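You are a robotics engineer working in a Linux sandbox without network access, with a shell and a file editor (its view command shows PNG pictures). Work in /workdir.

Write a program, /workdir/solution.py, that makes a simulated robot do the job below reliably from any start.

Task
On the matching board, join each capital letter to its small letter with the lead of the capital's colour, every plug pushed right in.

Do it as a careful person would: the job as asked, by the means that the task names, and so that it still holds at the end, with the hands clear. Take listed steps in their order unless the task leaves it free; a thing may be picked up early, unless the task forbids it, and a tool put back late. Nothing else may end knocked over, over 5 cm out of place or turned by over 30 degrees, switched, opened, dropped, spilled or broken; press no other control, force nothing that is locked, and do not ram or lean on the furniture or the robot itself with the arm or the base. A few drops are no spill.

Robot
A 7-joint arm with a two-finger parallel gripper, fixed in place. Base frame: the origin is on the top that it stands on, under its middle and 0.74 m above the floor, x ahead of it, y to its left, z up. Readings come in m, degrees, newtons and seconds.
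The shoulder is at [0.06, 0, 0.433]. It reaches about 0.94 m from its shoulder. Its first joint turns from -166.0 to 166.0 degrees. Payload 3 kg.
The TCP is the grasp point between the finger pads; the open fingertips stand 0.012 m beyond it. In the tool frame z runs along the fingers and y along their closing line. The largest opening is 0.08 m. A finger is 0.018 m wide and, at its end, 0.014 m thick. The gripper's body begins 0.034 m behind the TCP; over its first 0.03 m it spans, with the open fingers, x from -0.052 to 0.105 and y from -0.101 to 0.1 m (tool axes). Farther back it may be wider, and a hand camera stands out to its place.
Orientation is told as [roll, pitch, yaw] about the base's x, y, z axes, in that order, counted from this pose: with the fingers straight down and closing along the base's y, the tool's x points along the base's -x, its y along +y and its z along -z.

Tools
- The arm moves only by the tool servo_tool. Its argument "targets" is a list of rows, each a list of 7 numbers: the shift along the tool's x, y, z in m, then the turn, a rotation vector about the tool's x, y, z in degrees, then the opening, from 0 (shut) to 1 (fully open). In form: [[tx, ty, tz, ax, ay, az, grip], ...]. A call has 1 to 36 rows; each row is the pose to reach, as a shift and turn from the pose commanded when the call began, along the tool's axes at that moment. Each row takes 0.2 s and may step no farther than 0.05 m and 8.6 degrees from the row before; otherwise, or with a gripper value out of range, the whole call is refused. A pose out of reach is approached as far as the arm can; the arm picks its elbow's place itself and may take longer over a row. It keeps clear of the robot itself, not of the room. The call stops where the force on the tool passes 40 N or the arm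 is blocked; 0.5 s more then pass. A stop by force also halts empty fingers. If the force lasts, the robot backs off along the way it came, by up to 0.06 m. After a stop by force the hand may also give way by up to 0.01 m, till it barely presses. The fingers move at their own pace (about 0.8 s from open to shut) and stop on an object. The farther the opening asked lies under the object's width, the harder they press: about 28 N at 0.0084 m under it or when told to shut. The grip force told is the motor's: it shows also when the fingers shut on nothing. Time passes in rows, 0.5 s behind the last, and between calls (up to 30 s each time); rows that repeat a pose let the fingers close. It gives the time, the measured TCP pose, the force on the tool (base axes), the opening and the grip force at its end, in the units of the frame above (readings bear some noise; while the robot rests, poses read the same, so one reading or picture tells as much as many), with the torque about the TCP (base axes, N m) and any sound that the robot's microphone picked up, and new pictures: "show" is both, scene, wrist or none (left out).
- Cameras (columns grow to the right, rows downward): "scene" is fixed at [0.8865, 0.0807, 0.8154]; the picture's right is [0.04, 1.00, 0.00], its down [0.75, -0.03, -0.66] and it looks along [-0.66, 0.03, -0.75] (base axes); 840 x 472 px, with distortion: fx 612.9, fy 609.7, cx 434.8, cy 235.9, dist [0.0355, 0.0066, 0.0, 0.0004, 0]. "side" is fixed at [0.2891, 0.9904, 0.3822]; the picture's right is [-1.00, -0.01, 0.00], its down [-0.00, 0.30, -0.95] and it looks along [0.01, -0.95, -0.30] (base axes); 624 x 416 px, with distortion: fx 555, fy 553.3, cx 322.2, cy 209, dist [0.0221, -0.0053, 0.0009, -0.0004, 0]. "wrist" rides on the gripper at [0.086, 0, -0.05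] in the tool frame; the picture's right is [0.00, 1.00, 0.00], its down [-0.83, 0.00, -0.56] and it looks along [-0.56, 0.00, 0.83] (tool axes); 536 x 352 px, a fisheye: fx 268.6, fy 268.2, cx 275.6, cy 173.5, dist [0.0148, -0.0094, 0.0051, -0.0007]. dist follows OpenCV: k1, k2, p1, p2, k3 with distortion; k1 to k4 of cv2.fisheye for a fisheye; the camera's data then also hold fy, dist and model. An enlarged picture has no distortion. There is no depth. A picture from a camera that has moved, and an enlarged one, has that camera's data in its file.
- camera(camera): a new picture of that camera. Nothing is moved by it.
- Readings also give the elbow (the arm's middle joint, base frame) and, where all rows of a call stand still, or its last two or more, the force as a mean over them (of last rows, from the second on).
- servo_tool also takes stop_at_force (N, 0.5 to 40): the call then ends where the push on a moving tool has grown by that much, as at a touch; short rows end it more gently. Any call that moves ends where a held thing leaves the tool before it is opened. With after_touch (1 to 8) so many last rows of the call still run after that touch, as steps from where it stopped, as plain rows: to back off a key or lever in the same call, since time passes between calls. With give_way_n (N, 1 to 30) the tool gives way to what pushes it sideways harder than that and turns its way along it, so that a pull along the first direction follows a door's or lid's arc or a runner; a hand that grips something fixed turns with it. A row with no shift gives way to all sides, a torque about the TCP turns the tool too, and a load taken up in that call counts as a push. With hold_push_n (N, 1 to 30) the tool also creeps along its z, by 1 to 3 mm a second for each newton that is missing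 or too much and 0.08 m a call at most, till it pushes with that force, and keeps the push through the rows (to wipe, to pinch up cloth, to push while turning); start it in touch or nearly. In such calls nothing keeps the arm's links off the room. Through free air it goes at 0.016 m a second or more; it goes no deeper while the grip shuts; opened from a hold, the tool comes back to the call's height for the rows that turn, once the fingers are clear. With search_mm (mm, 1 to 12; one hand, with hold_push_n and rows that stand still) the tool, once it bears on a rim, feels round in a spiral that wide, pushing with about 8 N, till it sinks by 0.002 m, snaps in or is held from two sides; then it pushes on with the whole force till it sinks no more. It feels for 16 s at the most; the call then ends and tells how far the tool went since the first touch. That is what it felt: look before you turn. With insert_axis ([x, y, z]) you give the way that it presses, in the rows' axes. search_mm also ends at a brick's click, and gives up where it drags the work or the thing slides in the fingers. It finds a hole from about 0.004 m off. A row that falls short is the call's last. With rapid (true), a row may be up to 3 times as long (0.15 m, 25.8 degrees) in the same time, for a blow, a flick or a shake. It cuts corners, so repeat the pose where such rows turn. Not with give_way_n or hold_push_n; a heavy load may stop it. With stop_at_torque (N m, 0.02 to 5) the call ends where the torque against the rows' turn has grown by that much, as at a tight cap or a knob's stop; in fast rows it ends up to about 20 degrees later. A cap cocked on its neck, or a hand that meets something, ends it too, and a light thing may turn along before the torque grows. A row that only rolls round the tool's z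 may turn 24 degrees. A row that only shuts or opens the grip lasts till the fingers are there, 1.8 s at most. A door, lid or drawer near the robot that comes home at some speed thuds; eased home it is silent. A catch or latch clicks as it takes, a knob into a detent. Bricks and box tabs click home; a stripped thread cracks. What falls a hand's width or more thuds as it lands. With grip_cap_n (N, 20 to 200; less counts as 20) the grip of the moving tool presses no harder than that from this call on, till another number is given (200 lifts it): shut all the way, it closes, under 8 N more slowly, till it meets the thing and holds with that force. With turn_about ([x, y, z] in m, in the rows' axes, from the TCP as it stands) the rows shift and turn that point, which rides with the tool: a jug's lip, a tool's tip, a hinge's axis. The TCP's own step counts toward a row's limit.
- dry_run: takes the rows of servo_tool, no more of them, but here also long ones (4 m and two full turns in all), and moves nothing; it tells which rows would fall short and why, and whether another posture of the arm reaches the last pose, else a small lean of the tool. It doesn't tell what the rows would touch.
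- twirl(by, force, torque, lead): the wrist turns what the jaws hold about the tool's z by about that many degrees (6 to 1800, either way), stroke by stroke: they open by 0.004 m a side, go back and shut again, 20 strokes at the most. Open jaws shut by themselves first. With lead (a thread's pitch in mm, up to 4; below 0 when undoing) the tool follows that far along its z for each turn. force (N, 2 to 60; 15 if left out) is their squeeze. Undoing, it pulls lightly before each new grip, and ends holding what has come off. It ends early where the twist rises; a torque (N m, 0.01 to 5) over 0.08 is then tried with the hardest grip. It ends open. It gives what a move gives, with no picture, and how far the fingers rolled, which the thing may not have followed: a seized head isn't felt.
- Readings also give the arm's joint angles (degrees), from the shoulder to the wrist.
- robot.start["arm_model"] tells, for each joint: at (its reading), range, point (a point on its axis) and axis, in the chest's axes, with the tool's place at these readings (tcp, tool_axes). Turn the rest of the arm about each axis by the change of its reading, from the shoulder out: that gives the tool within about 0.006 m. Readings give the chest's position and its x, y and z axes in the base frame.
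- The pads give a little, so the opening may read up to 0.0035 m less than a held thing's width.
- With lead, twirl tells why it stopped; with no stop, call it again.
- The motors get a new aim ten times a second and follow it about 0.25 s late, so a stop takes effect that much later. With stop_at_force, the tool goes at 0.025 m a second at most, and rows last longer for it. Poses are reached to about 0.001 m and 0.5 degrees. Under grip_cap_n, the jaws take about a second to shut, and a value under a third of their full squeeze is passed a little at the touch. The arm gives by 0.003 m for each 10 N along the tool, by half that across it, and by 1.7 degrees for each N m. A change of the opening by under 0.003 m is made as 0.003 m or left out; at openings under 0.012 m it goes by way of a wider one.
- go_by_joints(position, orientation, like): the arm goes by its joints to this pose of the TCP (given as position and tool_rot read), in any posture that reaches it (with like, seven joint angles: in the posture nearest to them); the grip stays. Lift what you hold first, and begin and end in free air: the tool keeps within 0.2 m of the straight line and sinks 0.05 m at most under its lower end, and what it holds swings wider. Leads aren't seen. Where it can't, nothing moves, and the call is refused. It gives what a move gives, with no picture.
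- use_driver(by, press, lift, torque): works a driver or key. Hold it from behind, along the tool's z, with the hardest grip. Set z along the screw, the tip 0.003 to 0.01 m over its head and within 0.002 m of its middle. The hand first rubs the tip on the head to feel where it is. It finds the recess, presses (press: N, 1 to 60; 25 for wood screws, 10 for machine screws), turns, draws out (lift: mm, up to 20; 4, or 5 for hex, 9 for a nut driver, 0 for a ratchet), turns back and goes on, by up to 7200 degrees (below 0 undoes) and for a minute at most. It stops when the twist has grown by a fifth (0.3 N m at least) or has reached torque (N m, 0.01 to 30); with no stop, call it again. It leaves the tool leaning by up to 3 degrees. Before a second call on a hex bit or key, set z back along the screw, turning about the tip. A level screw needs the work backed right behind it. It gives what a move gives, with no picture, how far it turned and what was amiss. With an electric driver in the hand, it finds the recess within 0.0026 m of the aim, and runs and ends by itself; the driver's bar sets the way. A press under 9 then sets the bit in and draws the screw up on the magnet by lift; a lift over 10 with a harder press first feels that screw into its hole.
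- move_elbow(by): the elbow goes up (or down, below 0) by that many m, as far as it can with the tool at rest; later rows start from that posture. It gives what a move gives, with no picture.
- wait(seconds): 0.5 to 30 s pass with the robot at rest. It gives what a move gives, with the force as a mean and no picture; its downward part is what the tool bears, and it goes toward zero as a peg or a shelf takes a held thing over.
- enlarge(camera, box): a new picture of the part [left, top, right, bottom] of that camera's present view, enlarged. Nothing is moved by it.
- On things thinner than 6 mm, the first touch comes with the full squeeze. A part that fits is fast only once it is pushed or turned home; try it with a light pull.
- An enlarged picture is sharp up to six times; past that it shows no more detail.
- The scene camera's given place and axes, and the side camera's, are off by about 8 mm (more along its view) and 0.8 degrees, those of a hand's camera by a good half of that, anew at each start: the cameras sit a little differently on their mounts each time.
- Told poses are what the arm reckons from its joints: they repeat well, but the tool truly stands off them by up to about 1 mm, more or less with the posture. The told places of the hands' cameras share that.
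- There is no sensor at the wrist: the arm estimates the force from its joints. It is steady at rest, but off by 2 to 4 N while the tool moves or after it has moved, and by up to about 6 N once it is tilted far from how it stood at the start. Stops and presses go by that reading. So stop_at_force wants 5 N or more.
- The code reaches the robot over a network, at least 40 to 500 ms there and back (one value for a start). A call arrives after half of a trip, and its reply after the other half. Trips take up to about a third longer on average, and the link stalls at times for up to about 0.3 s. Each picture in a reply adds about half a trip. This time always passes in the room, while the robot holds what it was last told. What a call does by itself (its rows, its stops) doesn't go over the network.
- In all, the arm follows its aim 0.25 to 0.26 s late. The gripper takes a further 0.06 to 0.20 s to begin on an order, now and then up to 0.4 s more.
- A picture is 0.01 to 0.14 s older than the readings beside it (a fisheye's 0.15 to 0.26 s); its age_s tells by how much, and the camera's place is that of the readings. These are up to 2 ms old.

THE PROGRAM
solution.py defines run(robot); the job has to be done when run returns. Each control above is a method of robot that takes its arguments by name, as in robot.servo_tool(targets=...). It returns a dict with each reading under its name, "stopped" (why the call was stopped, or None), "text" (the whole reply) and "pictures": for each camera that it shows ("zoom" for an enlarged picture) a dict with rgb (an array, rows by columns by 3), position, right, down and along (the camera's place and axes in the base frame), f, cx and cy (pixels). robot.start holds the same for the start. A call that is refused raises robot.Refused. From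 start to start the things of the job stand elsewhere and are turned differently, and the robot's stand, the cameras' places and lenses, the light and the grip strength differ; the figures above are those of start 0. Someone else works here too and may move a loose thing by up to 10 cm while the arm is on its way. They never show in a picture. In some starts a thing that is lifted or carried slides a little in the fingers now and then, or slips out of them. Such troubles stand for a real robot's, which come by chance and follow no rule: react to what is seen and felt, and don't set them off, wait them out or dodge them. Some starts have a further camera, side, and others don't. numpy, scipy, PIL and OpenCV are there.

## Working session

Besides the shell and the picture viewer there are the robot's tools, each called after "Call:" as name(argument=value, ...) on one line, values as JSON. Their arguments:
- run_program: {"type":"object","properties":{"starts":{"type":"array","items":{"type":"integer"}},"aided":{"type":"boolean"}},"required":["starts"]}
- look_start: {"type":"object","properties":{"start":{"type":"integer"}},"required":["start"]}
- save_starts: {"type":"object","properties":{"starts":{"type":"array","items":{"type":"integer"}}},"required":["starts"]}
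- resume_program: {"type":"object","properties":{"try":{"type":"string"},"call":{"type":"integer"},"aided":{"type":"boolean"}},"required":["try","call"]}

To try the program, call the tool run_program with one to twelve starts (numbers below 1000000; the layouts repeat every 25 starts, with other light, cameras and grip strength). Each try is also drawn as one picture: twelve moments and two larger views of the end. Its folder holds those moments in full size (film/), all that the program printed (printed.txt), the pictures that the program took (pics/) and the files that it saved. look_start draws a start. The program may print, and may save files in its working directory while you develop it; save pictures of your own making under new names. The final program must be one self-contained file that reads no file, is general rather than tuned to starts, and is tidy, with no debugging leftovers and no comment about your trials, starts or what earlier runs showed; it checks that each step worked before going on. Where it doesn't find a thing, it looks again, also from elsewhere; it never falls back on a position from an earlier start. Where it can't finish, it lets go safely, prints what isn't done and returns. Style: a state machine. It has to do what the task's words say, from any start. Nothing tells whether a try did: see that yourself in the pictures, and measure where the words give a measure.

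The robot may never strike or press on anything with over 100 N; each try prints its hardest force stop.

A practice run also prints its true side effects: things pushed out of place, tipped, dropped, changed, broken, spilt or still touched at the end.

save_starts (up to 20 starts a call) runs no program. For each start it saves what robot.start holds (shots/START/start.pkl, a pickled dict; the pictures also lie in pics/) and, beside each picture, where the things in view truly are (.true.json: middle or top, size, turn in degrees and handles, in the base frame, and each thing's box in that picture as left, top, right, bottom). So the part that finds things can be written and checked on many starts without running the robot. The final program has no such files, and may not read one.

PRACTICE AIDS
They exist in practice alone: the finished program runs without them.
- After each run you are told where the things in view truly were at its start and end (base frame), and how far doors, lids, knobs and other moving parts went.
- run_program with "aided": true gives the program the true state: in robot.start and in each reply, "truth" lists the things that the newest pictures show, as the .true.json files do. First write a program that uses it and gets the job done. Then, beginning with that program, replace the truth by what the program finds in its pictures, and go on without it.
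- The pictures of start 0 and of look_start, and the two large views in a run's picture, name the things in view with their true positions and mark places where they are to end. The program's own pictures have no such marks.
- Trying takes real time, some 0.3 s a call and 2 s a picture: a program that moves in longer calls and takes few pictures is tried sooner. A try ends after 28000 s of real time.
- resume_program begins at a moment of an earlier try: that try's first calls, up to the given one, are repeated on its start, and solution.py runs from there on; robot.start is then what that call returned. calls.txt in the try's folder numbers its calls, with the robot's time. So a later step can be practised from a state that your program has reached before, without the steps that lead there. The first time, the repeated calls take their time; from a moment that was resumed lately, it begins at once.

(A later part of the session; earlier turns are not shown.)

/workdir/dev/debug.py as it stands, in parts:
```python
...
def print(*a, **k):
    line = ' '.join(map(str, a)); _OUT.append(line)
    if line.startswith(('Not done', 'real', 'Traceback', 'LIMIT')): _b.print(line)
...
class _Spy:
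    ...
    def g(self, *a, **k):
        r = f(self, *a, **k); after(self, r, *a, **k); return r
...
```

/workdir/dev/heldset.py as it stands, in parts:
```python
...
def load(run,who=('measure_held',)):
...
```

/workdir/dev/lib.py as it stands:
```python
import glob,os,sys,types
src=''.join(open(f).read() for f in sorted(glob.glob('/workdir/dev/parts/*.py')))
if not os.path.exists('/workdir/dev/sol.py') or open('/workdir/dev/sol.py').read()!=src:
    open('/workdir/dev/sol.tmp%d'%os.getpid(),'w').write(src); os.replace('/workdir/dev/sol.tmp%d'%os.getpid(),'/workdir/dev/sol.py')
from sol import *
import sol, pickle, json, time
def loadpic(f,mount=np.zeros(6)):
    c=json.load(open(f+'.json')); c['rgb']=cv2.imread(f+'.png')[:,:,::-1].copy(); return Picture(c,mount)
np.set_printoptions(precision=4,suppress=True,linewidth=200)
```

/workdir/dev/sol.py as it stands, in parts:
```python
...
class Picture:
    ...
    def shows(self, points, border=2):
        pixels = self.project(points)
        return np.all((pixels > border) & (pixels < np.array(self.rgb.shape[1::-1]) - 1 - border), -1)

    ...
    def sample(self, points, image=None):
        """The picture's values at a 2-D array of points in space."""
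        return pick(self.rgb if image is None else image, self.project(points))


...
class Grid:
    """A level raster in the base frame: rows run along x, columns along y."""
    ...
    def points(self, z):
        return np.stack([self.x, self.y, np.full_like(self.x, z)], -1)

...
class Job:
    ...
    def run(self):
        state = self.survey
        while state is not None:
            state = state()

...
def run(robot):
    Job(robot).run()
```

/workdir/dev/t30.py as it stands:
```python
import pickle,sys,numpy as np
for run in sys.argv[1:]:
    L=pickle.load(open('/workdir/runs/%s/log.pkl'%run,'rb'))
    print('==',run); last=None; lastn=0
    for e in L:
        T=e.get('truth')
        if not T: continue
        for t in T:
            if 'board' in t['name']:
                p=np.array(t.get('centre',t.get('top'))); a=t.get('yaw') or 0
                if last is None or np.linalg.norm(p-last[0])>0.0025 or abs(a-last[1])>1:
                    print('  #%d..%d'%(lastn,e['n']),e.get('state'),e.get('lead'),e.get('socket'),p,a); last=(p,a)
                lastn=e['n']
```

```bash
cd /workdir/dev; ./brief.sh 028_start{52,53,54,55,56,63}
```

```text
== 028_start52
{board [0.2962 0.1485 0.0412] 85.0 table [-0.2   -0.455  0.555  0.655]} 
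#28 t40 blue>D: n2 g0.0/l50 a48.0 [#49 LIFT] az121 T0 a48.0 a48.0 <snap> st-0.5 
#79 t133 green>C: n2 g0.0/l50 a47.6 [#102 LIFT] az127 T5 a44.1 a44.1 <snap> st0.0 
#133 t233 pink>A: n2 g8.3/l-20/CORD [#152 LIFT] [#158 RELAY] [ 0.428 -0.101 0.015] yaw 80 [#164 LET_GO] [#165 BACK_OFF] 
#172 t313 pink>A: n1 g4.1/l0 a0.3 [#198 LIFT] [#206 RELAY] [0.421 0.476 0.013] yaw -80 [#211 LET_GO] [#212 BACK_OFF] 
#219 t415 pink>A: n1 g4.2/l-30 a-21.4 [#239 LIFT] [#245 RELAY] [0.451 0.378 0.02 ] yaw -220 [#254 LET_GO] [#255 BACK_OFF] 
#262 t497 pink>A: n1 g0.2/l50 a50.5 [#284 LIFT] az-63 T0 a51.0 a50.5 <snap> st0.0 
#317 t597 yellow>B: n2 g0.2/l50 a48.9 [#341 LIFT] az114 T5 a36.9 a36.3 [#367 WITHDRAW] a37.6 [#373 WITHDRAW] a38.2 [#380 WITHDRAW] a33.6 [#386 WITHDRAW] a38.8 !!#394 STOP 6: the force on the tool passed its limit at 40 N (the  [0.2 st2.5 [#398 PRESS] <snap> st-0.25 
#413 t754 yellow>b: n1 g4.8/l-30 a-56.4 [#440 LIFT] [#444 RELAY] [0.486 0.097 0.015] yaw -200 [#452 LET_GO] [#453 BACK_OFF] 
#461 t846 yellow>b: n1 g0.2/l50 a50.1 [#484 LIFT] T0 a46.7 a46.7 <snap> st-0.5 
#511 t939 pink>a: n1 g0.0/l50 a49.0 [#535 LIFT] T0 a47.3 a45.0 <snap> st0.0 
#566 t1037 blue>d: n1 g0.0/l50 a50.0 [#593 LIFT] T0 a46.0 a45.4 <snap> st-0.25 
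#624 t1145 green>c: n1 g0.0/l50 a50.4 [#649 LIFT] T0 a45.2 a44.1 <snap> st-0.5 [#682 INSPECT] st-1.25 st0.75 stNone st0.75 st-0.75 st0.25 st0.0 st1.0 st12.25 [#698 FINISH] {real 2005 t1272 home [0, 1, 2, 3, 4, 5, 6, 7] seek0:4 seek7:2}
== 028_start53
{board [0.2491 0.2179 0.0406] 78.6 table [-0.195 -0.405  0.515  0.645]} 
#31 t48 blue>D: n2 g0.5/l50 a45.0 [#51 LIFT] az130 T0 a45.0 a45.0 st4.75 [#73 PRESS] <snap> st-0.25 
#88 t160 green>C: n2 g0.2/l50 a47.4 [#114 LIFT] az133 T0 a47.4 a47.4 <snap> st-0.5 
#152 t284 pink>A: n2 g6.5/l-30 a-16.9 [#177 LIFT] [#182 RELAY] [ 0.356 -0.06 0.02 ] yaw 80 [#189 LET_GO] [#190 BACK_OFF] 
#197 t379 pink>A: n1 g3.7/l20 {descend False dz 0.0101} [#212 BACK_OFF] 
#218 t419 yellow>B: n2 g6.1/l35 a35.1 [#240 LIFT] [#247 RELAY] [ 0.386 -0.139 0.016] yaw -140 [#254 LET_GO] [#255 BACK_OFF] 
#264 t518 pink>A: n1 g1.0/l50 a48.5 [#287 LIFT] az-66 T0 a49.6 a49.6 <snap> st-0.25 
#318 t622 yellow>B: n1 g0.0/l50 a52.2 [#339 LIFT] az129 T-20 a49.9 [#353 RELAY] [ 0.391 -0.2 0.015] yaw 80 [#361 LET_GO] [#362 BACK_OFF] 
#371 t741 yellow>B: n1 g1.0/l50 a53.1 [#395 LIFT] az114 T0 a49.7 a49.1 <snap> st-0.25 
#428 t849 yellow>b: n1 g5.8/l-30 a-14.9 [#454 LIFT] [#458 RELAY] [0.071 0.387 0.014] yaw -140 [#463 LET_GO] [#464 BACK_OFF] 
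#474 t948 yellow>b: n1 g3.9/l-15 a-4.9 [#499 LIFT] [#503 RELAY] [0.045 0.355 0.013] yaw -0 [#510 LET_GO] [#511 BACK_OFF] 
#519 t1048 pink>a: n1 g0.0/l50 a48.9 [#543 LIFT] T0 a48.9 a48.3 <snap> st1.25 
#574 t1154 green>c: n0 n1 g4.3/l35 a34.3 [#600 LIFT] [#604 RELAY] [0.112 0.456 0.015] yaw -60 [#610 LET_GO] [#611 BACK_OFF] 
#620 t1248 green>c: n1 g0.9/l50 a52.0 [#642 LIFT] T0 a49.7 a50.2 st3.25 [#665 PRESS] st2.75 [#672 PRESS] st3.0 [#678 PRESS] st3.0 [#685 PULL_OUT] a50.0 a49.4 a50.0 st3.25 {pinched} [#704 PULL_OUT] a48.3 [#709 SWEEP] a49.4 a49.4 <snap> st-0.25 
#739 t1470 blue>d: n0 n1 g0.1/l50 a50.6 [#768 LIFT] T0 a50.0 a50.0 <snap> st-0.25 
#801 t1592 yellow>b: n1 g1.2/l50 a75.9 [#826 LIFT] [#830 RELAY] [0.009 0.323 0.015] yaw 40 [#835 LET_GO] [#836 BACK_OFF] 
#844 t1678 yellow>b: n1 g6.2/l-30 a-15.2 [#870 LIFT] [#874 RELAY] [0.071 0.387 0.017] yaw -140 [#879 LET_GO] [#880 BACK_OFF] 
#890 t1775 yellow>b: n1 g5.5/l-15 {LIMIT} {real 3458 t1810 home [0, 1, 2, 3, 4, 5, 6] seek0:3 seek1:3 seek7:5 seek4:2 pull4:2}
== 028_start54
{board [0.2969 0.2238 0.0405] 89.7 table [-0.2   -0.41   0.515  0.65 ]} 
#27 t42 blue>D: n2 g1.8/l50 a49.3 [#48 LIFT] az129 T0 a46.4 a46.4 <snap> st-0.5 
#79 t139 green>C: n2 g0.0/l50 a47.7 [#107 LIFT] az141 T0 a47.2 a47.7 [#128 WITHDRAW] a45.4 <snap> st-0.5 
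#145 t255 pink>A: n2 g6.2/l-30 a-13.1 [#170 LIFT] [#176 RELAY] [ 0.386 -0.171 0.018] yaw 80 [#183 LET_GO] [#184 BACK_OFF] 
#192 t346 pink>A: n1 g4.2/l0 a4.8 [#215 LIFT] [#221 RELAY] [0.351 0.029 0.014] yaw -80 [#229 LET_GO] [#230 BACK_OFF] 
#236 t432 pink>A: n1 g0.0/l50 a49.1 [#261 LIFT] az-69 T0 a50.3 a49.1 <snap> st0.0 
#296 t540 yellow>B: n2 g0.0/l50 a52.7 [#324 LIFT] az-90 T0 a47.5 a47.5 <snap> st-0.75 
#357 t649 yellow>b: n1 g0.2/l50 a44.0 [#379 LIFT] SHORT#381 [#381 RELAY] [0.453 0.039 0.016] yaw -240 [#387 LET_GO] [#388 BACK_OFF] 
#395 t717 yellow>b: n1 g1.3/l50 a59.9 [#419 LIFT] T0 a59.9 a59.9 <snap> st0.75 
#447 t815 pink>a: n1 g0.3/l50 a49.9 [#473 LIFT] T0 a48.1 a50.4 <snap> st0.0 
#503 t916 blue>d: n1 g0.0/l50 a48.7 [#527 LIFT] T0 a47.0 a46.4 <snap> st-0.75 
#556 t1020 green>c: n1 g0.0/l50 a49.7 [#581 LIFT] T0 a49.1 a48.6 <snap> st-0.5 [#612 INSPECT] st-1.5 st0.5 st1.5 st7.75 st0.5 st1.0 st0.5 st1.25 st-2.0 [#629 FINISH] {real 1576 t1147 home [0, 1, 2, 3, 4, 5, 6, 7] seek0:3 seek7:2}
== 028_start55
{board [0.2445 0.2082 0.0407] 103.4 table [-0.2  -0.42  0.52  0.65]} 
#31 t45 blue>D: n2 g3.8/l0 a9.5 [#51 LIFT] [#57 RELAY] [0.275 0.55 0.015] yaw -180 [#63 LET_GO] [#64 BACK_OFF] 
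#71 t132 blue>D: n1 g0.3/l50 a52.9 [#95 LIFT] az131 T0 a52.3 a53.5 [#115 WITHDRAW] a53.5 <snap> st-0.25 
#134 t242 pink>A: n2 g6.5/l35 a41.5 [#159 LIFT] [#163 RELAY] [ 0.205 -0.29 0.016] yaw -180 [#173 LET_GO] [#174 BACK_OFF] 
#185 t344 pink>A: n1 g0.0/l50 a51.0 [#211 LIFT] az-73 T0 a51.6 a50.5 <snap> st0.0 
#247 t463 green>C: n2 g0.0/l50 a44.6 [#272 LIFT] az143 T0 a44.1 a41.2 <snap> st-0.25 
#307 t571 yellow>B: n2 g6.3/l35 a53.5 [#332 LIFT] [#338 RELAY] [ 0.31 -0.222 0.019] yaw -160 [#345 LET_GO] [#346 BACK_OFF] 
#355 t668 yellow>B: n1 g0.0/l50 a47.9 [#382 LIFT] az-85 T0 a47.9 a45.6 [#404 WITHDRAW] a46.2 <snap> st-0.25 
#423 t790 yellow>b: n1 g4.2/l-30 {descend True dz 0.0038} a-15.3 [#447 LIFT] [#451 RELAY] [ 0.348 -0.041 0.021] yaw -240 [#455 LET_GO] [#456 BACK_OFF] 
#463 t873 pink>a: n1 g4.2/l-30 a-30.2(unseen) [#486 LIFT] [#490 RELAY] [ 0.419 -0.04 0.015] yaw -260 [#496 LET_GO] [#497 BACK_OFF] 
#504 t957 yellow>b: n1 g4.2/l-30 {descend True dz 0.0035} a-12.9 [#527 LIFT] [#531 RELAY] [ 0.318 -0.075 0.018] yaw 60 [#537 LET_GO] [#538 BACK_OFF] 
#546 t1042 yellow>b: n1 g0.0/l50 a49.6 [#571 LIFT] T0 a50.2 a50.2 st4.5 [#593 PRESS] <snap> st-0.75 
#607 t1153 pink>a: n1 g0.0/l50 a47.4 [#630 LIFT] T0 a48.0 a47.4 <snap> st0.0 
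#662 t1255 blue>d: n0 n1 g1.3/l50 a48.3 [#692 LIFT] T0 a49.4 a48.8 <snap> st-0.25 
#723 t1371 green>c: n1 g0.3/l50 a50.2 [#746 LIFT] T0 a50.2 a49.1 <snap> st-0.25 [#780 INSPECT] st2.25 stNone st0.5 st-1.0 st0.0 st0.25 st0.5 st0.25 st3.75 st-0.5 [#798 FINISH] {real 2165 t1504 home [0, 1, 2, 3, 4, 5, 6, 7] seek3:2 seek0:2 seek1:2 seek7:3 seek5:2}
== 028_start56
{board [ 0.2987 -0.2036  0.0402] 91.6 table [-0.2   -0.655  0.52   0.455]} 
#29 t49 blue>D: n2 g1.1/l50 a46.8 [#50 LIFT] az62 T0 a47.9 a46.8 <snap> st-0.25 
#81 t160 pink>A: n2 g1.4/l50 a45.6 [#106 LIFT] az173 T0 a46.7 a46.7 <snap> st-0.25 
#141 t291 yellow>B: n2 g7.0/l35 a38.0 [#165 LIFT] [#173 RELAY] [ 0.275 -0.49 0.015] yaw -180 [#183 LET_GO] [#184 BACK_OFF] 
#192 t416 yellow>B: n1 g0.0/l50 a47.3 [#217 LIFT] az-139 T0 a46.2 a46.2 <snap> st0.0 
#244 t530 green>C: n3 g3.7/l20/NONE [#258 BACK_OFF] 
#265 t568 green>C: n2 g7.1/l0 a11.7 [#290 LIFT] [#294 RELAY] [ 0.345 -0.526 0.016] yaw -180 [#301 LET_GO] [#302 BACK_OFF] 
#309 t674 green>C: n1 g3.8/l20 a23.2 [#335 LIFT] [#340 RELAY] [ 0.005 -0.525 0.016] yaw 0 [#346 LET_GO] [#347 BACK_OFF] 
#356 t774 green>C: n1 g0.1/l50 a50.0 [#378 LIFT] az92 T0 a50.0 a49.4 <snap> st-0.75 
#414 t897 green>c: n0 n1 g1.3/l50 a48.3 [#442 LIFT] T-5 a48.9 a49.4 <snap> st-0.25 
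#473 t1021 yellow>b: n1 g0.3/l50 a53.0 [#498 LIFT] T0 a48.4 a48.4 <snap> st-0.5 
#527 t1138 pink>a: n1 g0.0/l50 a49.8 [#550 LIFT] T-10 a49.8 a49.8 <snap> st-0.75 
#579 t1252 blue>d: n1 g0.2/l50 a49.0 [#601 LIFT] T0 a49.6 a50.2 <snap> st-0.5 [#632 INSPECT] st-0.5 st7.25 st4.75 st0.25 st0.75 st0.5 st0.25 st-0.25 st3.75 st0.5 [#650 FINISH] {real 1808 t1402 home [0, 1, 2, 3, 4, 5, 6, 7] seek1:2 seek2:4}
== 028_start63
{board [0.2859 0.2216 0.039 ] 118.5 table [-0.2  -0.4   0.51  0.65]} 
#24 t36 blue>D: n0 
#38 t54 blue>D: n2 g3.8/l20 a26.9 [#62 LIFT] [#68 RELAY] [0.275 0.466 0.016] yaw -200 [#76 LET_GO] [#77 BACK_OFF] 
#84 t139 green>C: n2 g0.0/l50 a46.7 [#109 LIFT] az142 T0 a46.7 a46.1 <snap> st-0.5 
#147 t249 blue>D: n0 n1 g0.0/l50 a53.1 [#177 LIFT] az127 T0 a45.7 a44.5 <snap> st-0.5 
#206 t351 yellow>B: n2 g6.6/l35 a34.8 [#232 LIFT] [#237 RELAY] [0.351 0.005 0.015] yaw -80 [#243 LET_GO] [#244 BACK_OFF] 
#251 t432 yellow>B: n1 g0.7/l50 a47.8 [#274 LIFT] az-86 T0 a48.9 a46.1 [#291 WITHDRAW] a47.2 [#297 WITHDRAW] a47.2 <snap> st0.0 
#317 t542 pink>A: n2 g4.2/l-30 a-13.1 [#345 LIFT] [#351 RELAY] [ 0.283 -0.266 0.019] yaw 60 [#358 LET_GO] [#359 BACK_OFF] 
#369 t631 pink>A: n1 g0.0/l50 a46.8 [#391 LIFT] az-80 T0 a35.4 a34.2 [#409 WITHDRAW] !!#410 STOP 1: the force on the tool passed its limit at 44 N (the  [0.3 a33.7 [#414 WITHDRAW] a34.2 [#420 WITHDRAW] a34.2 !!#426 STOP 6: the force on the tool passed its limit at 58 N (the  [0.3 [#426 WITHDRAW] a34.2 [#432 WITHDRAW] a34.2 [#434 RELAY] [0.386 0.005 0.016] yaw -80 [#444 LET_GO] [#445 BACK_OFF] 
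#452 t772 pink>A: n1 g0.0/l50 a49.7 [#474 LIFT] az-80 T0 a49.7 a47.4 <snap> st-0.5 
#504 t865 yellow>b: n1 g1.5/l50 a44.7 [#525 LIFT] T0 a49.8 a47.0 st1.5 
#558 t960 pink>a: n1 g0.0/l10 {descend True dz -0.0021} a55.5 [#581 LIFT] [#584 RELAY] [ 0.42 -0.02 0.015] yaw -260 [#592 LET_GO] [#593 BACK_OFF] 
#599 t1036 pink>a: n1 g3.9/l-15 a12.1 [#622 LIFT] [#626 RELAY] [ 0.348 -0.056 0.018] yaw -240 [#632 LET_GO] [#633 BACK_OFF] 
#639 t1111 blue>d: n1 g0.8/l50 a51.8 [#665 LIFT] T0 a47.8 a46.7 <snap> st-0.5 
#696 t1215 green>c: n1 g0.2/l50 a52.2 [#720 LIFT] T0 a48.1 a45.3 <snap> st-0.25 
#751 t1316 pink>a: n1 g3.7/l20 a20.5 [#777 LIFT] [#781 RELAY] [ 0.386 -0.056 0.015] yaw 80 [#786 LET_GO] [#787 BACK_OFF] 
#793 t1393 pink>a: n1 g3.7/l20 a33.1 [#816 LIFT] [#820 RELAY] [ 0.385 -0.055 0.015] yaw 80 [#826 LET_GO] [#827 BACK_OFF] 
#834 t1467 pink>a: n1 g4.9/l-15 a-3.7 [#857 LIFT] [#861 RELAY] [ 0.419 -0.02 0.016] yaw -260 [#867 LET_GO] [#868 BACK_OFF] 
#875 t1543 pink>a: n1 {LIMIT} {real 2297 t1551 home [0, 1, 2, 3, 4, 6, 7] seek3:3 seek1:2 seek0:3 seek5:6}
```

```bash
cd /workdir/dev; ./brief.sh 028_start{62,66,67,68,69,74}; python3 t30.py 028_start{52,55,67,66,62}
```

```text
== 028_start62
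{board [0.2915 0.2071 0.0401] 62.4 table [-0.2   -0.415  0.515  0.65 ]} 
#27 t41 blue>D: n2 g0.3/l50 a48.1 [#49 LIFT] az122 T0 a48.1 a48.1 <snap> st-0.5 
#82 t137 green>C: n2 g0.0/l50 a43.9 [#104 LIFT] az119 T0 a43.9 a43.9 <snap> st-0.25 
#138 t242 yellow>B: n2 g0.0/l50 a46.8 [#163 LIFT] az116 T0 a46.8 a46.8 <snap> st-0.5 
#197 t348 pink>A: n2 g1.1/l50 a48.1 [#223 LIFT] az-73 T0 a48.7 a48.1 <snap> st0.25 
#256 t455 pink>a: n1 g0.6/l50 a45.8 [#278 LIFT] T0 a45.8 a45.8 <snap> st-0.5 
#310 t557 yellow>b: n1 g0.2/l50 a47.5 [#335 LIFT] T0 a45.8 a45.8 <snap> st0.0 
#364 t662 green>c: n1 g0.2/l50 a50.4 [#389 LIFT] T0 a49.8 a48.6 <snap> st-0.25 
#420 t769 blue>d: n1 g0.0/l50 a52.0 [#442 LIFT] T0 a50.3 a50.8 <snap> st-0.5 [#473 INSPECT] st-0.25 st0.0 st4.0 st-2.0 st-0.25 st0.25 st-0.25 st0.0 st3.25 [#490 FINISH] {real 1301 t891 home [0, 1, 2, 3, 4, 5, 6, 7]}
== 028_start66
{board [0.2395 0.2499 0.0407] 104.9 table [-0.2  -0.36  0.52  0.65]} 
#30 t44 blue>D: n2 g0.3/l50 a50.1 [#52 LIFT] az138 T0 a48.9 a47.2 <snap> st0.0 
#83 t142 green>C: n2 g0.0/l50 a44.3 [#108 LIFT] az153 T0 a44.3 a44.3 <snap> st-0.25 
#142 t250 yellow>B: n2 g0.0/l50 a48.0 [#168 LIFT] az-75 T0 a49.1 a48.0 <snap> st0.25 
#201 t357 pink>A: n2 g6.7/l35 a29.6 [#225 LIFT] [#231 RELAY] [ 0.351 -0.19 0.017] yaw 80 [#238 LET_GO] [#239 BACK_OFF] 
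#247 t442 pink>A: n1 g0.0/l50 a53.2 [#270 LIFT] az-53 T0 a49.8 a49.2 <snap> st0.25 
#305 t547 pink>a: n1 g0.6/l50 a49.0 [#328 LIFT] T0 a49.0 a48.5 <snap> st0.25 
#355 t644 yellow>b: n1 g0.6/l50 a45.6 [#377 LIFT] T0 a46.7 a47.3 <snap> st-0.5 
#404 t736 green>c: n1 g0.0/l50 a49.9 [#430 LIFT] T0 a48.2 a48.2 <snap> st-0.25 
#464 t846 blue>d: n1 g0.0/l50 a49.5 [#489 LIFT] T0 a49.5 a48.9 <snap> st0.0 [#520 INSPECT] st-2.0 st-0.25 st2.25 st2.5 st-0.75 st-0.75 st-0.5 st-0.75 st1.5 st-2.0 [#538 FINISH] {real 1364 t975 home [0, 1, 2, 3, 4, 5, 6, 7] seek0:2}
== 028_start67
{board [0.2837 0.2089 0.0405] 114.8 table [-0.2   -0.405  0.515  0.65 ]} 
#29 t46 blue>D: n0 n2 g0.6/l50 a45.3 [#54 LIFT] az133 T0 a44.7 a44.1 <snap> st-0.25 
#84 t150 green>C: n2 g0.0/l50 a45.0 [#108 LIFT] az142 T0 a44.4 a43.9 <snap> st0.5 
#141 t259 pink>A: n2 g7.1/l35 a15.3 [#166 LIFT] [#172 RELAY] [0.384 0. 0.016] yaw -100 [#181 LET_GO] [#182 BACK_OFF] 
#189 t352 pink>A: n1 g0.0/l50 a49.5 [#211 LIFT] az-68 T0 a50.1 a49.5 <snap> st-0.25 
#246 t463 yellow>B: n2 g0.0/l50 a49.1 [#270 LIFT] az-89 T0 a34.2 a33.0 [#291 WITHDRAW] a33.6 [#297 WITHDRAW] a33.0 [#303 WITHDRAW] a35.3 [#309 WITHDRAW] a35.9 [#316 WITHDRAW] a34.8 [#318 RELAY] [ 0.24 -0.311 0.015] yaw -180 [#331 LET_GO] [#332 BACK_OFF] 
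#343 t644 yellow>B: n1 g0.0/l50 a68.3 [#369 LIFT] [#375 RELAY] [ 0.179 -0.307 0.015] yaw 40 [#385 LET_GO] [#386 BACK_OFF] 
#397 t749 yellow>B: n1 g0.0/l50 a52.0 [#423 LIFT] az-89 T0 a49.1 a47.9 <snap> st1.5 
#456 t861 yellow>b: n1 g3.7/l20 a17.1 [#481 LIFT] [#485 RELAY] [ 0.347 -0.061 0.015] yaw -240 [#491 LET_GO] [#492 BACK_OFF] 
#498 t946 pink>a: n1 g4.2/l-30 a-12.1 [#522 LIFT] [#525 RELAY] [ 0.42 -0.06 0.018] yaw -260 [#529 LET_GO] [#530 BACK_OFF] 
#536 t1029 yellow>b: n1 g0.8/l50 a46.8 [#559 LIFT] <thud> T0 a45.7 a45.1 <snap> st-0.5 
#590 t1133 pink>a: n1 g9.7/l0/CORD [#609 LIFT] [#614 RELAY] [0.447 0.02 0.012] yaw -260 [#621 LET_GO] [#622 BACK_OFF] 
#629 t1234 green>c: <thud, thud> n1 g3.7/l20 a22.0 [#654 LIFT] [#658 RELAY] [0.179 0.458 0.015] yaw -20 [#663 LET_GO] [#664 BACK_OFF] 
#671 t1326 green>c: n1 g0.0/l50 a51.8 [#693 LIFT] T0 a49.5 a50.1 st4.75 [#716 PRESS] !!#718 STOP 9: the force on the tool passed its limit at 43 N (the  [0.4 st5.75 [#721 PRESS] st5.75 [#727 PRESS] st6.0 [#732 PULL_OUT] a52.3 a52.9 a52.3 st4.25 [#752 PRESS] st5.0 [#758 PRESS] st5.5 [#765 PRESS] st6.0 [#771 PULL_OUT] a51.7 a51.7 a51.7 <snap> st-1.0 
#799 t1554 blue>d: n1 g0.1/l50 a51.2 [#826 LIFT] T0 a49.5 a49.5 <snap> st0.5 
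#856 t1668 pink>a: n1 
#866 t1685 pink>a: n1 
#875 t1700 pink>a: n1 
#884 t1716 pink>a: n1 {LIMIT} {real 2565 t1724 home [0, 1, 2, 3, 4, 6, 7] seek0:2 seek1:3 seek7:2 seek5:6 seek4:2 pull4:2}
== 028_start68
{board [0.3054 0.2702 0.0416] 64.0 table [-0.195 -0.37   0.57   0.65 ]} 
#31 t45 blue>D: n2 g0.8/l45 a42.2 [#54 LIFT] az142 T0 a42.2 a41.7 <snap> st-0.25 
#87 t148 green>C: n2 g0.0/l50 a48.2 [#112 LIFT] az136 T0 a48.8 a48.2 <snap> st-0.5 
#145 t256 yellow>B: n2 g0.0/l50 a50.4 [#169 LIFT] az136 T0 a42.9 a42.9 <snap> st0.0 
#204 t366 pink>A: n2 g0.0/l50 a49.1 [#224 LIFT] az-74 T0 a33.0 a34.8 !!#246 STOP 6: the force on the tool passed its limit at 46 N (the  [0.2 [#246 WITHDRAW] a35.9 [#252 WITHDRAW] a36.5 [#259 WITHDRAW] a38.2 [#268 WITHDRAW] a24.4 !!#271 STOP 3: the force on the tool passed its limit at 190 N (the [0.2 [#272 WITHDRAW] !!#273 STOP 1: the force on the tool passed its limit at 59 N (the  [0.2 a37.1 [#274 RELAY] [ 0.323 -0.061 0.015] yaw 60 [#282 LET_GO] [#283 BACK_OFF] 
#290 t523 pink>A: n1 g0.0/l50 a55.6 [#312 LIFT] az-74 T0 a53.3 a52.1 <snap> st-0.25 
#342 t620 pink>a: n1 g1.8/l50 a48.2 [#362 LIFT] SHORT#364 T0 a48.2 a47.6 <snap> st-0.25 
#391 t706 yellow>b: n1 g0.0/l50 a46.4 [#416 LIFT] T0 a47.0 a47.0 <snap> st-0.5 
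#447 t815 green>c: n1 g0.0/l50 a49.5 [#473 LIFT] T0 a48.9 a48.9 <snap> st-0.25 
#504 t924 blue>d: n1 g0.0/l50 a49.2 [#528 LIFT] T0 a43.5 a42.3 <snap> st-0.5 [#559 INSPECT] st-0.25 st0.0 st3.25 st3.25 st0.0 st-0.25 st0.0 st0.0 st0.5 st0.0 [#577 FINISH] {real 1518 t1052 home [0, 1, 2, 3, 4, 5, 6, 7] seek0:2}
== 028_start69
{board [ 0.269  -0.1595  0.0402] 86.3 table [-0.2  -0.66  0.51  0.45]} 
#30 t54 blue>D: n2 g2.0/l50 a48.9 [#54 LIFT] az77 T0 a49.4 a47.7 <snap> st-0.25 
#87 t173 pink>A: n2 g1.7/l50 a45.5 [#112 LIFT] az-175 T0 a44.3 a46.6 <snap> st0.0 
#144 t304 yellow>B: n2 g0.7/l50 a48.0 [#167 LIFT] az-145 T0 a48.0 a47.5 <snap> st-0.5 
#199 t426 green>C: n2 g0.2/l50 a45.7 [#220 LIFT] az-142 T0 a45.7 a45.7 <snap> st-0.5 
#254 t543 green>c: n1 g8.5/l-20/CORD [#275 LIFT] [#278 RELAY] [ 0.12 -0.32 0.015] yaw 0 [#282 LET_GO] [#283 BACK_OFF] 
#291 t633 yellow>b: n1 g7.4/l-30 a-24.6(unseen) [#314 LIFT] <thud> [#318 RELAY] [ 0.039 -0.317 0.017] yaw 40 [#323 LET_GO] [#324 BACK_OFF] 
#333 t735 green>c: n1 g4.7/l-30 a-17.2 [#357 LIFT] [#360 RELAY] [ 0.144 -0.353 0.017] yaw 20 [#365 LET_GO] [#366 BACK_OFF] 
#375 t830 green>c: n1 g3.7/l20 a27.2 [#399 LIFT] [#403 RELAY] [ 0.206 -0.357 0.015] yaw -160 [#409 LET_GO] [#410 BACK_OFF] 
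#417 t930 yellow>b: n1 g0.3/l50 a49.8 [#440 LIFT] T0 a49.2 a48.7 <snap> st-0.75 
#469 t1048 pink>a: n1 g0.1/l50 a50.3 [#493 LIFT] T0 a49.8 a49.8 <snap> st0.0 
#524 t1169 blue>d: n0 n1 g0.6/l50 a49.8 [#554 LIFT] T0 a49.2 a49.2 <snap> st-0.75 
#587 t1308 green>c: n1 g0.5/l50 a41.2 [#610 LIFT] [#614 RELAY] [ 0.136 -0.318 0.025] yaw -200 [#620 LET_GO] [#621 BACK_OFF] 
#630 t1404 green>c: n1 g1.8/l50 {descend True dz 0.0039} a51.2 [#652 LIFT] T0 a51.2 a50.7 <snap> st-0.25 [#679 INSPECT] st-2.0 st5.5 st4.5 st0.25 st-0.5 st-0.25 st0.0 st-0.25 st-0.25 st0.0 [#695 FINISH] {real 3295 t1548 home [0, 1, 2, 3, 4, 5, 6, 7] seek4:5 seek7:2}
== 028_start74
{board [0.2684 0.2198 0.0406] 104.4 table [-0.195 -0.41   0.515  0.655]} 
#29 t46 blue>D: n0 n2 g0.0/l50 a46.2 [#57 LIFT] az134 T0 a46.2 a45.1 <snap> st-1.0 
#88 t155 green>C: n2 g0.0/l50 a45.2 [#112 LIFT] az143 T0 a44.7 a44.1 <snap> st-0.25 
#147 t264 pink>A: n2 g4.8/l-30 a-19.1 [#175 LIFT] [#181 RELAY] [ 0.114 -0.28 0.018] yaw -0 [#189 LET_GO] [#190 BACK_OFF] 
#200 t367 pink>A: n1 g0.0/l50 a49.3 [#229 LIFT] az-85 T0 a49.3 a48.8 <snap> st0.0 
#264 t479 yellow>B: n2 g0.0/l50 a47.3 [#285 LIFT] az-76 T0 a46.8 a47.9 <snap> st-0.5 
#316 t578 yellow>b: n1 g1.7/l50 a55.1 [#338 LIFT] T0 a56.2 a55.6 <snap> st-0.75 
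#366 t673 pink>a: n1 g0.1/l50 a49.6 [#392 LIFT] T0 a49.6 a49.0 <snap> st-0.25 
#425 t785 blue>d: n0 n1 g0.3/l50 a50.1 [#454 LIFT] T0 a50.1 a50.1 <snap> st-0.5 
#487 t902 green>c: n0 n1 g0.0/l50 a49.2 [#514 LIFT] T0 a49.2 a48.6 <snap> st-0.25 [#546 INSPECT] st0.25 st0.5 stNone st7.75 st0.0 st0.75 st0.5 st1.0 st0.25 st0.0 [#563 FINISH] {real 1404 t1038 home [0, 1, 2, 3, 4, 5, 6, 7] seek0:2}
== 028_start52
  #0..7 study None None [0.295 0.149 0.021] 85.0
  #144..171 overlook 0 0 [0.287 0.144 0.02 ] 81.0
== 028_start55
  #0..10 study None None [0.243 0.209 0.021] 104.0
  #51..70 overlook 3 3 [0.262 0.201 0.02 ] 95.0
== 028_start67
  #0..10 study None None [0.282 0.207 0.021] 114.0
  #600..628 overlook 0 5 [0.349 0.232 0.059] 147.0
  #629..636 seek 2 4 [0.361 0.224 0.02 ] 147.0
== 028_start66
  #0..11 study None None [0.237 0.25  0.021] 105.0
  #225..246 overlook 0 0 [0.241 0.249 0.02 ] 106.0
== 028_start62
  #0..10 study None None [0.29  0.207 0.02 ] 62.0
```

```bash
cd /workdir; ls runs/028_start69 runs/028_start69/film; cat dev/pics.py; python3 - <<'EOF'
from PIL import Image
for r in ('028_start69','028_start55'):
    print(Image.open('/workdir/runs/%s/film.png'%r).size)
EOF
```

```text
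runs/028_start69:
calls.txt
film
film.png
log.pkl
pics
printed.txt
solution.py
trace.txt

runs/028_start69/film:
00_0s.png
01_52s.png
02_88s.png
03_145s.png
04_234s.png
05_368s.png
06_509s.png
07_702s.png
08_870s.png
09_1073s.png
10_1260s.png
11_1548s.png
# pics.py cols height run:from-to[:who,who] ...
from heldset import *
import sys
cols,h=int(sys.argv[1]),int(sys.argv[2]); ims=[]; cache={}
for a in sys.argv[3:]:
    run,rng,*who=a.split(':'); lo,hi=map(int,(rng.split('-')*2)[:2])
    L=cache.get(run) or cache.setdefault(run,pickle.load(open('/workdir/runs/%s/log.pkl'%run,'rb')))
    fs=sorted(glob.glob('/workdir/runs/%s/pics/*_zoom.png'%run),key=lambda f:int(os.path.basename(f).split('_')[0]))
    P=[e for e in L if 'pic' in e]
    for e,f in zip(P,fs[-len(P):]):
        if lo<=e['n']<=hi and (not who or e['who'] in who[0].split(',')):
            im=cv2.imread(f); im=cv2.resize(im,(h,h),interpolation=cv2.INTER_AREA)
            cv2.putText(im,'%s #%d %s'%(run.split('start')[1],e['n'],e['who']),(3,13),0,0.45,(0,0,255),1); ims.append(im)
while len(ims)%cols: ims.append(ims[0]*0)
cv2.imwrite('/workdir/v/a.jpg',np.vstack([np.hstack(ims[k:k+cols]) for k in range(0,len(ims),cols)]),[1,88])
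(1280, 1000)
(1280, 1000)
```

```bash
cd /workdir; cat > dev/ends.py <<'EOF'
import sys,cv2,numpy as np,glob
ims=[cv2.imread('/workdir/runs/%s/film.png'%r)[-400:] for r in sys.argv[1:]]
cv2.imwrite('/workdir/v/a.jpg',np.vstack(ims),[1,88])
EOF
python3 dev/ends.py 028_start69 028_start55 028_start53
```

```text
(no output)
```

View /workdir/v/a.jpg

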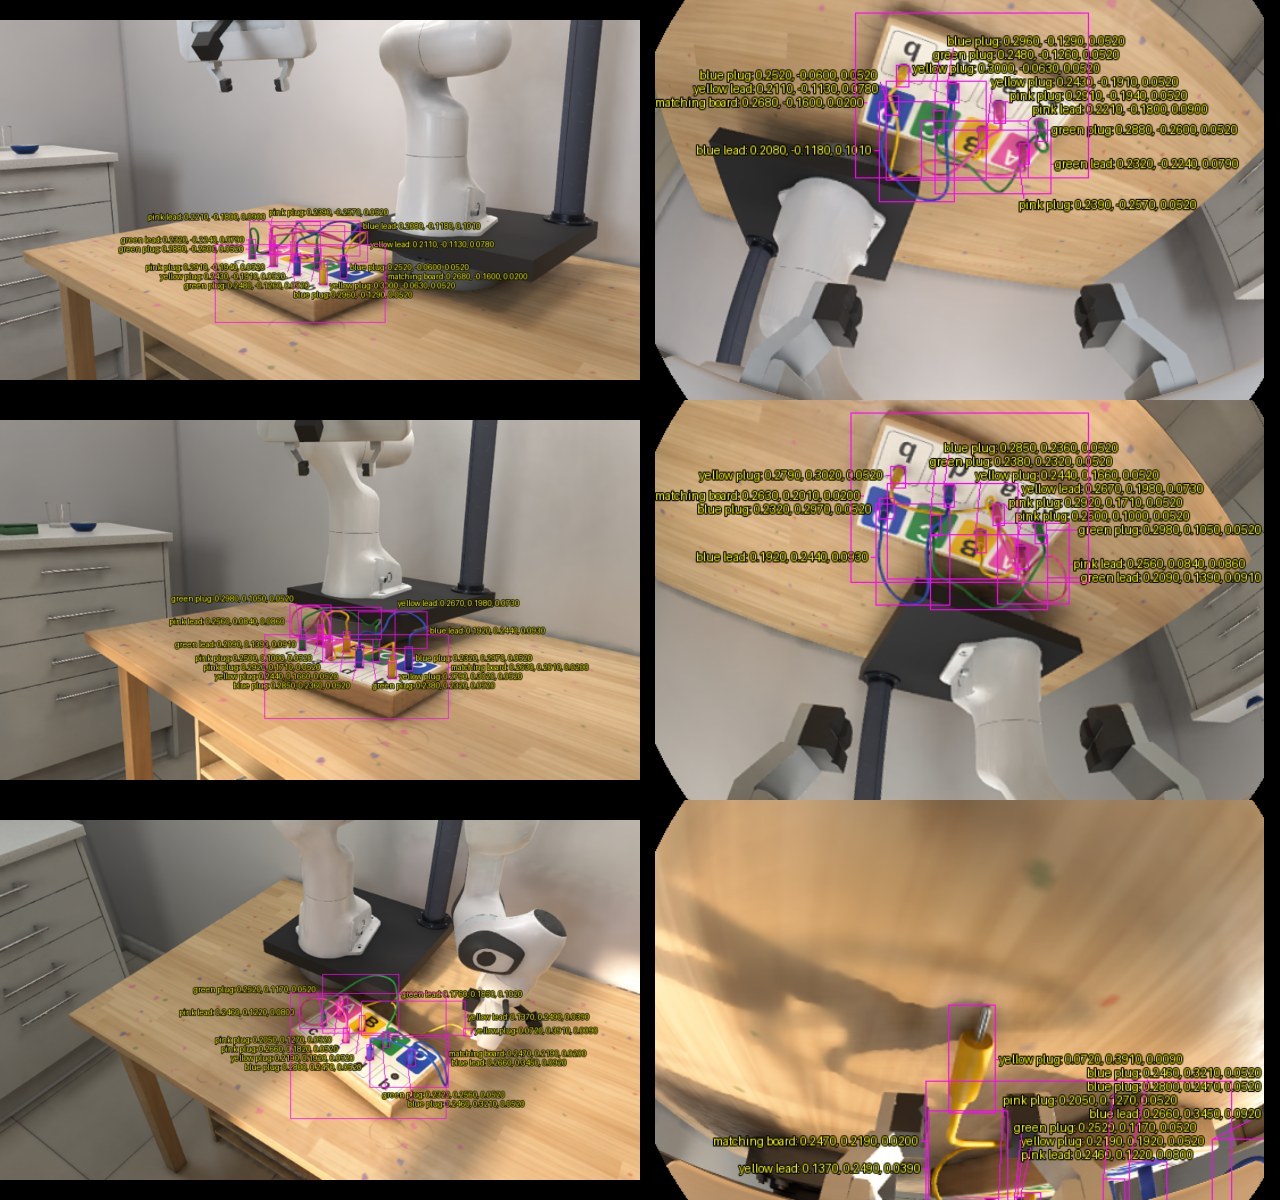

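```bash
cd /workdir/dev; grep -A60 '^#751' ../runs/028_start63/trace.txt | grep -v '^#.*\(approach\|take\|let_go\|back_off\)' | cut -c1-170 | head -40; python3 pics.py 4 330 028_start63:558-882:look_closely
```

```text
#751 t1316 seek pink>a
     near (p [ 0.333 -0.013  0.004] az-100 dip0) +0
     grasp cost 3.7 yaw 80 lean 20 open 0.023 -> (p [ 0.333 -0.014  0.005] az-100 dip0) [ 28  29 -29 156 -69   6  -9]
     held True a20.5 grip[-12.2  -0.4   6. ] tilt 89.3 true 90 gap 0.0107
#777 t1352 lift 
#781 t1370 relay 
     #786 STOP 10: dF as much as was ask [0.3873, -0.0553, 0.0145] F [-0.6, -1.2, 0.2]
     laid [ 0.386 -0.056  0.015] yaw 80
#793 t1393 seek pink>a
     near (p [ 0.371 -0.009  0.005] az-95 dip8) +0
     grasp cost 3.7 yaw 85 lean 20 open 0.023 -> (p [ 0.371 -0.008  0.005] az-95 dip7) [-16  27  11 152 -89  25  -2]
     held True a33.1 grip[-11.6  -0.3   4.9] tilt 76.7 true 84 gap 0.0105
#816 t1426 lift 
#820 t1442 relay 
     #826 STOP 10: dF as much as was ask [0.3866, -0.0546, 0.0151] F [-0.5, 0.5, 0.1]
     laid [ 0.385 -0.055  0.015] yaw 80
#834 t1467 seek pink>a
     near (p [ 0.373 -0.013  0.003] az-93 dip1) +0
     grasp cost 4.9 yaw 87 lean -15 open 0.023 -> (p [ 0.373 -0.013  0.005] az-93 dip1) [ -38   34   37  154   74   -5 -168]
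     held True a-3.7 grip[-6.1 -0.8  7.8] tilt 78.8 true 90 gap 0.0107
#857 t1500 lift 
#861 t1517 relay 
     #867 STOP 9: dF as much as was aske [0.4205, -0.0191, 0.0161] F [0.6, -0.8, 0.3]
     laid [ 0.419 -0.02   0.016] yaw -260
#875 t1543 seek pink>a
     near (p [0.405 0.003 0.007] az-83 dip16) +0
LIMIT
real 2297 t1551 home [0, 1, 2, 3, 4, 6, 7] seek3:3 seek1:2 seek0:3 seek5:6
```

View /workdir/v/a.jpg

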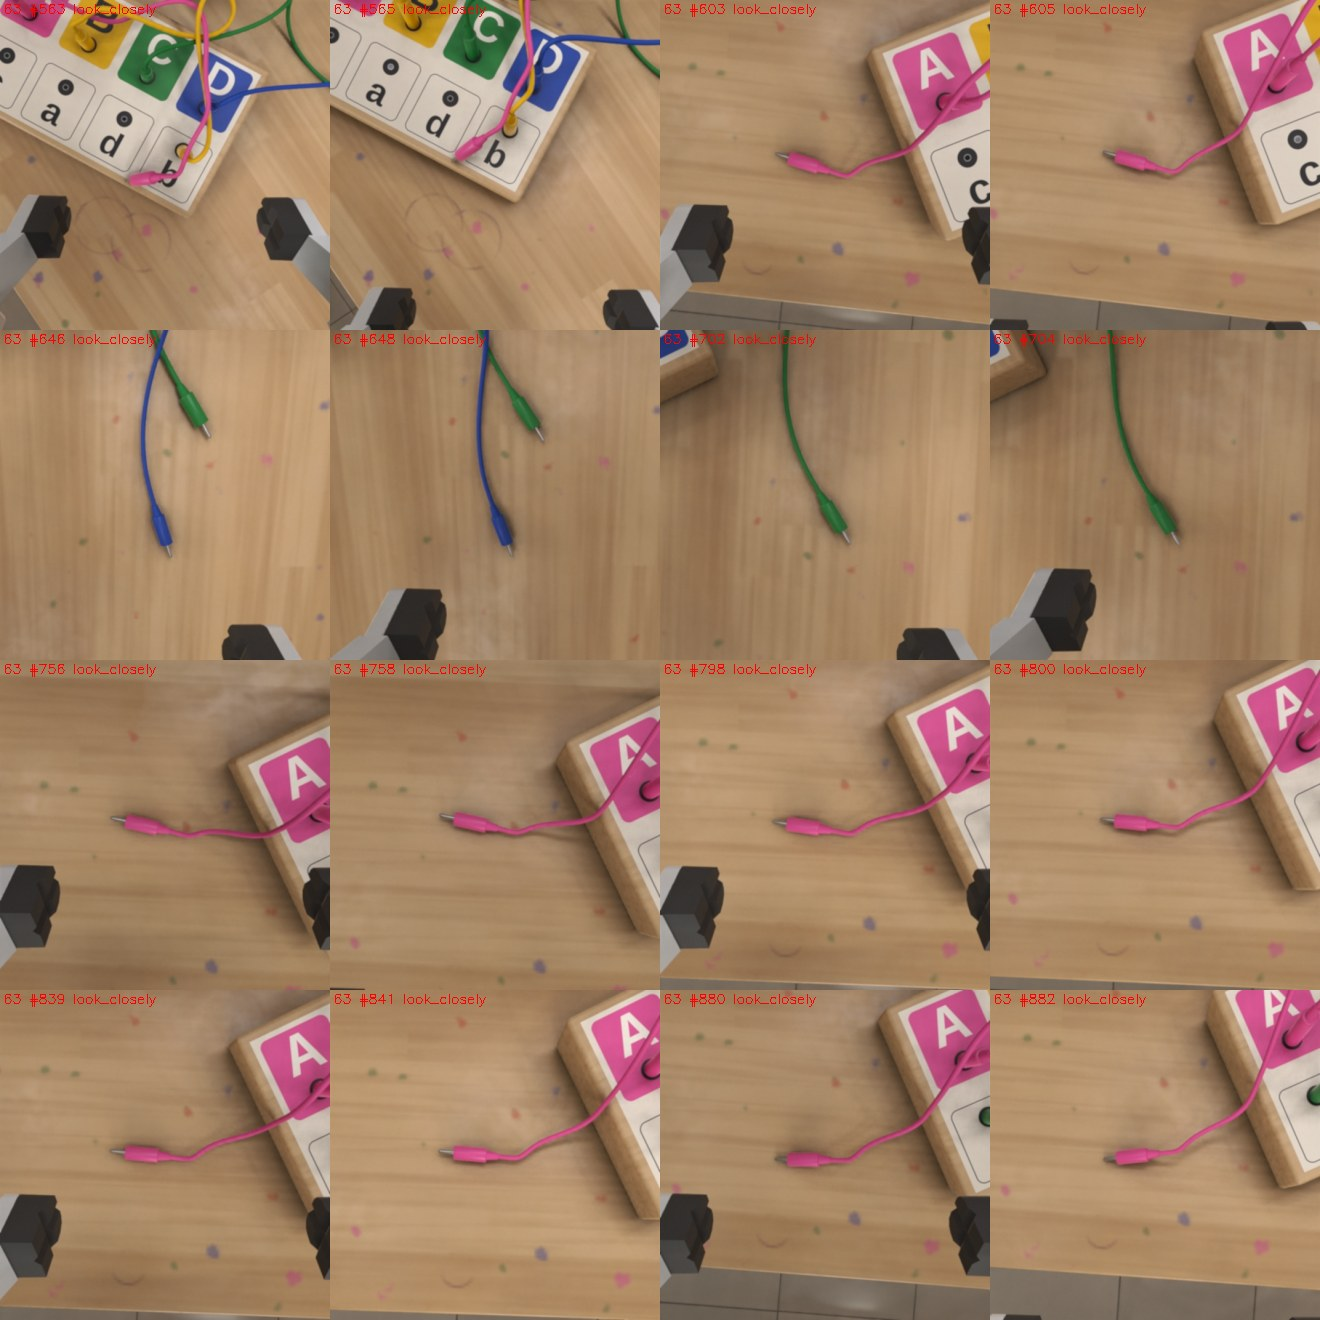

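```bash
cd /workdir/dev; grep -B1 -A1 'under' ../runs/028_start63/trace.txt | grep 'under\|seek' | paste -sd' ' ; grep -B1 -A1 'under' ../runs/028_start67/trace.txt | grep 'under\|seek' | paste -sd' '; cat > ov.py <<'EOF'
# ov.py cols run:n ... : rectified overview round the board, first overlook at or after call n
from heldset import *
import sys
cols=int(sys.argv[1]); ims=[]; cache={}
S=1320//cols
for a in sys.argv[2:]:
    run,*ns=a.split(':')
    L=cache.get(run) or cache.setdefault(run,load(run,('<listcomp>','overlook')))
    for n in map(int,ns):
        es=[e for e in L if e['n']<=n and e['state']=='overlook'][-2:]
        b=es[0]['board'][0]; g=Grid(b-[0.3,0.33,0],b+[0.3,0.33,0],0.66/S); P=g.points(0.01)
        im=np.zeros(P.shape)
        for e in es:
            m=e['picture'].shows(P); im[m]=e['picture'].sample(P)[m]
        im=np.ascontiguousarray(im[:,:,::-1].astype(np.uint8)); cv2.putText(im,'%s #%d'%(run.split('start')[1],es[-1]['n']),(3,13),0,0.45,(0,0,255),1); ims.append(cv2.resize(im,(S,int(S*0.91))))
while len(ims)%cols: ims.append(ims[0]*0)
cv2.imwrite('/workdir/v/a.jpg',np.vstack([np.hstack(ims[k:k+cols]) for k in range(0,len(ims),cols)]),[1,88])
EOF
python3 ov.py 3 028_start63:504:558:599 028_start67:456:498:536:590 028_start69:254 028_start53:428
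```

```text
     under p<y #24 t36 seek blue>D      under p<y #38 t54 seek blue>D      under p<y #84 t139 seek green>C      under p<y #147 t249 seek blue>D      under p<y #206 t351 seek yellow>B      under p<y #504 t865 seek yellow>b
     under y<p #246 t463 seek yellow>B      under p<y #456 t861 seek yellow>b      under y<p #498 t946 seek pink>a      under p<b #799 t1554 seek blue>d      under p<b #856 t1668 seek pink>a      under p<b #866 t1685 seek pink>a      under p<b #875 t1700 seek pink>a      under p<b #884 t1716 seek pink>a
```

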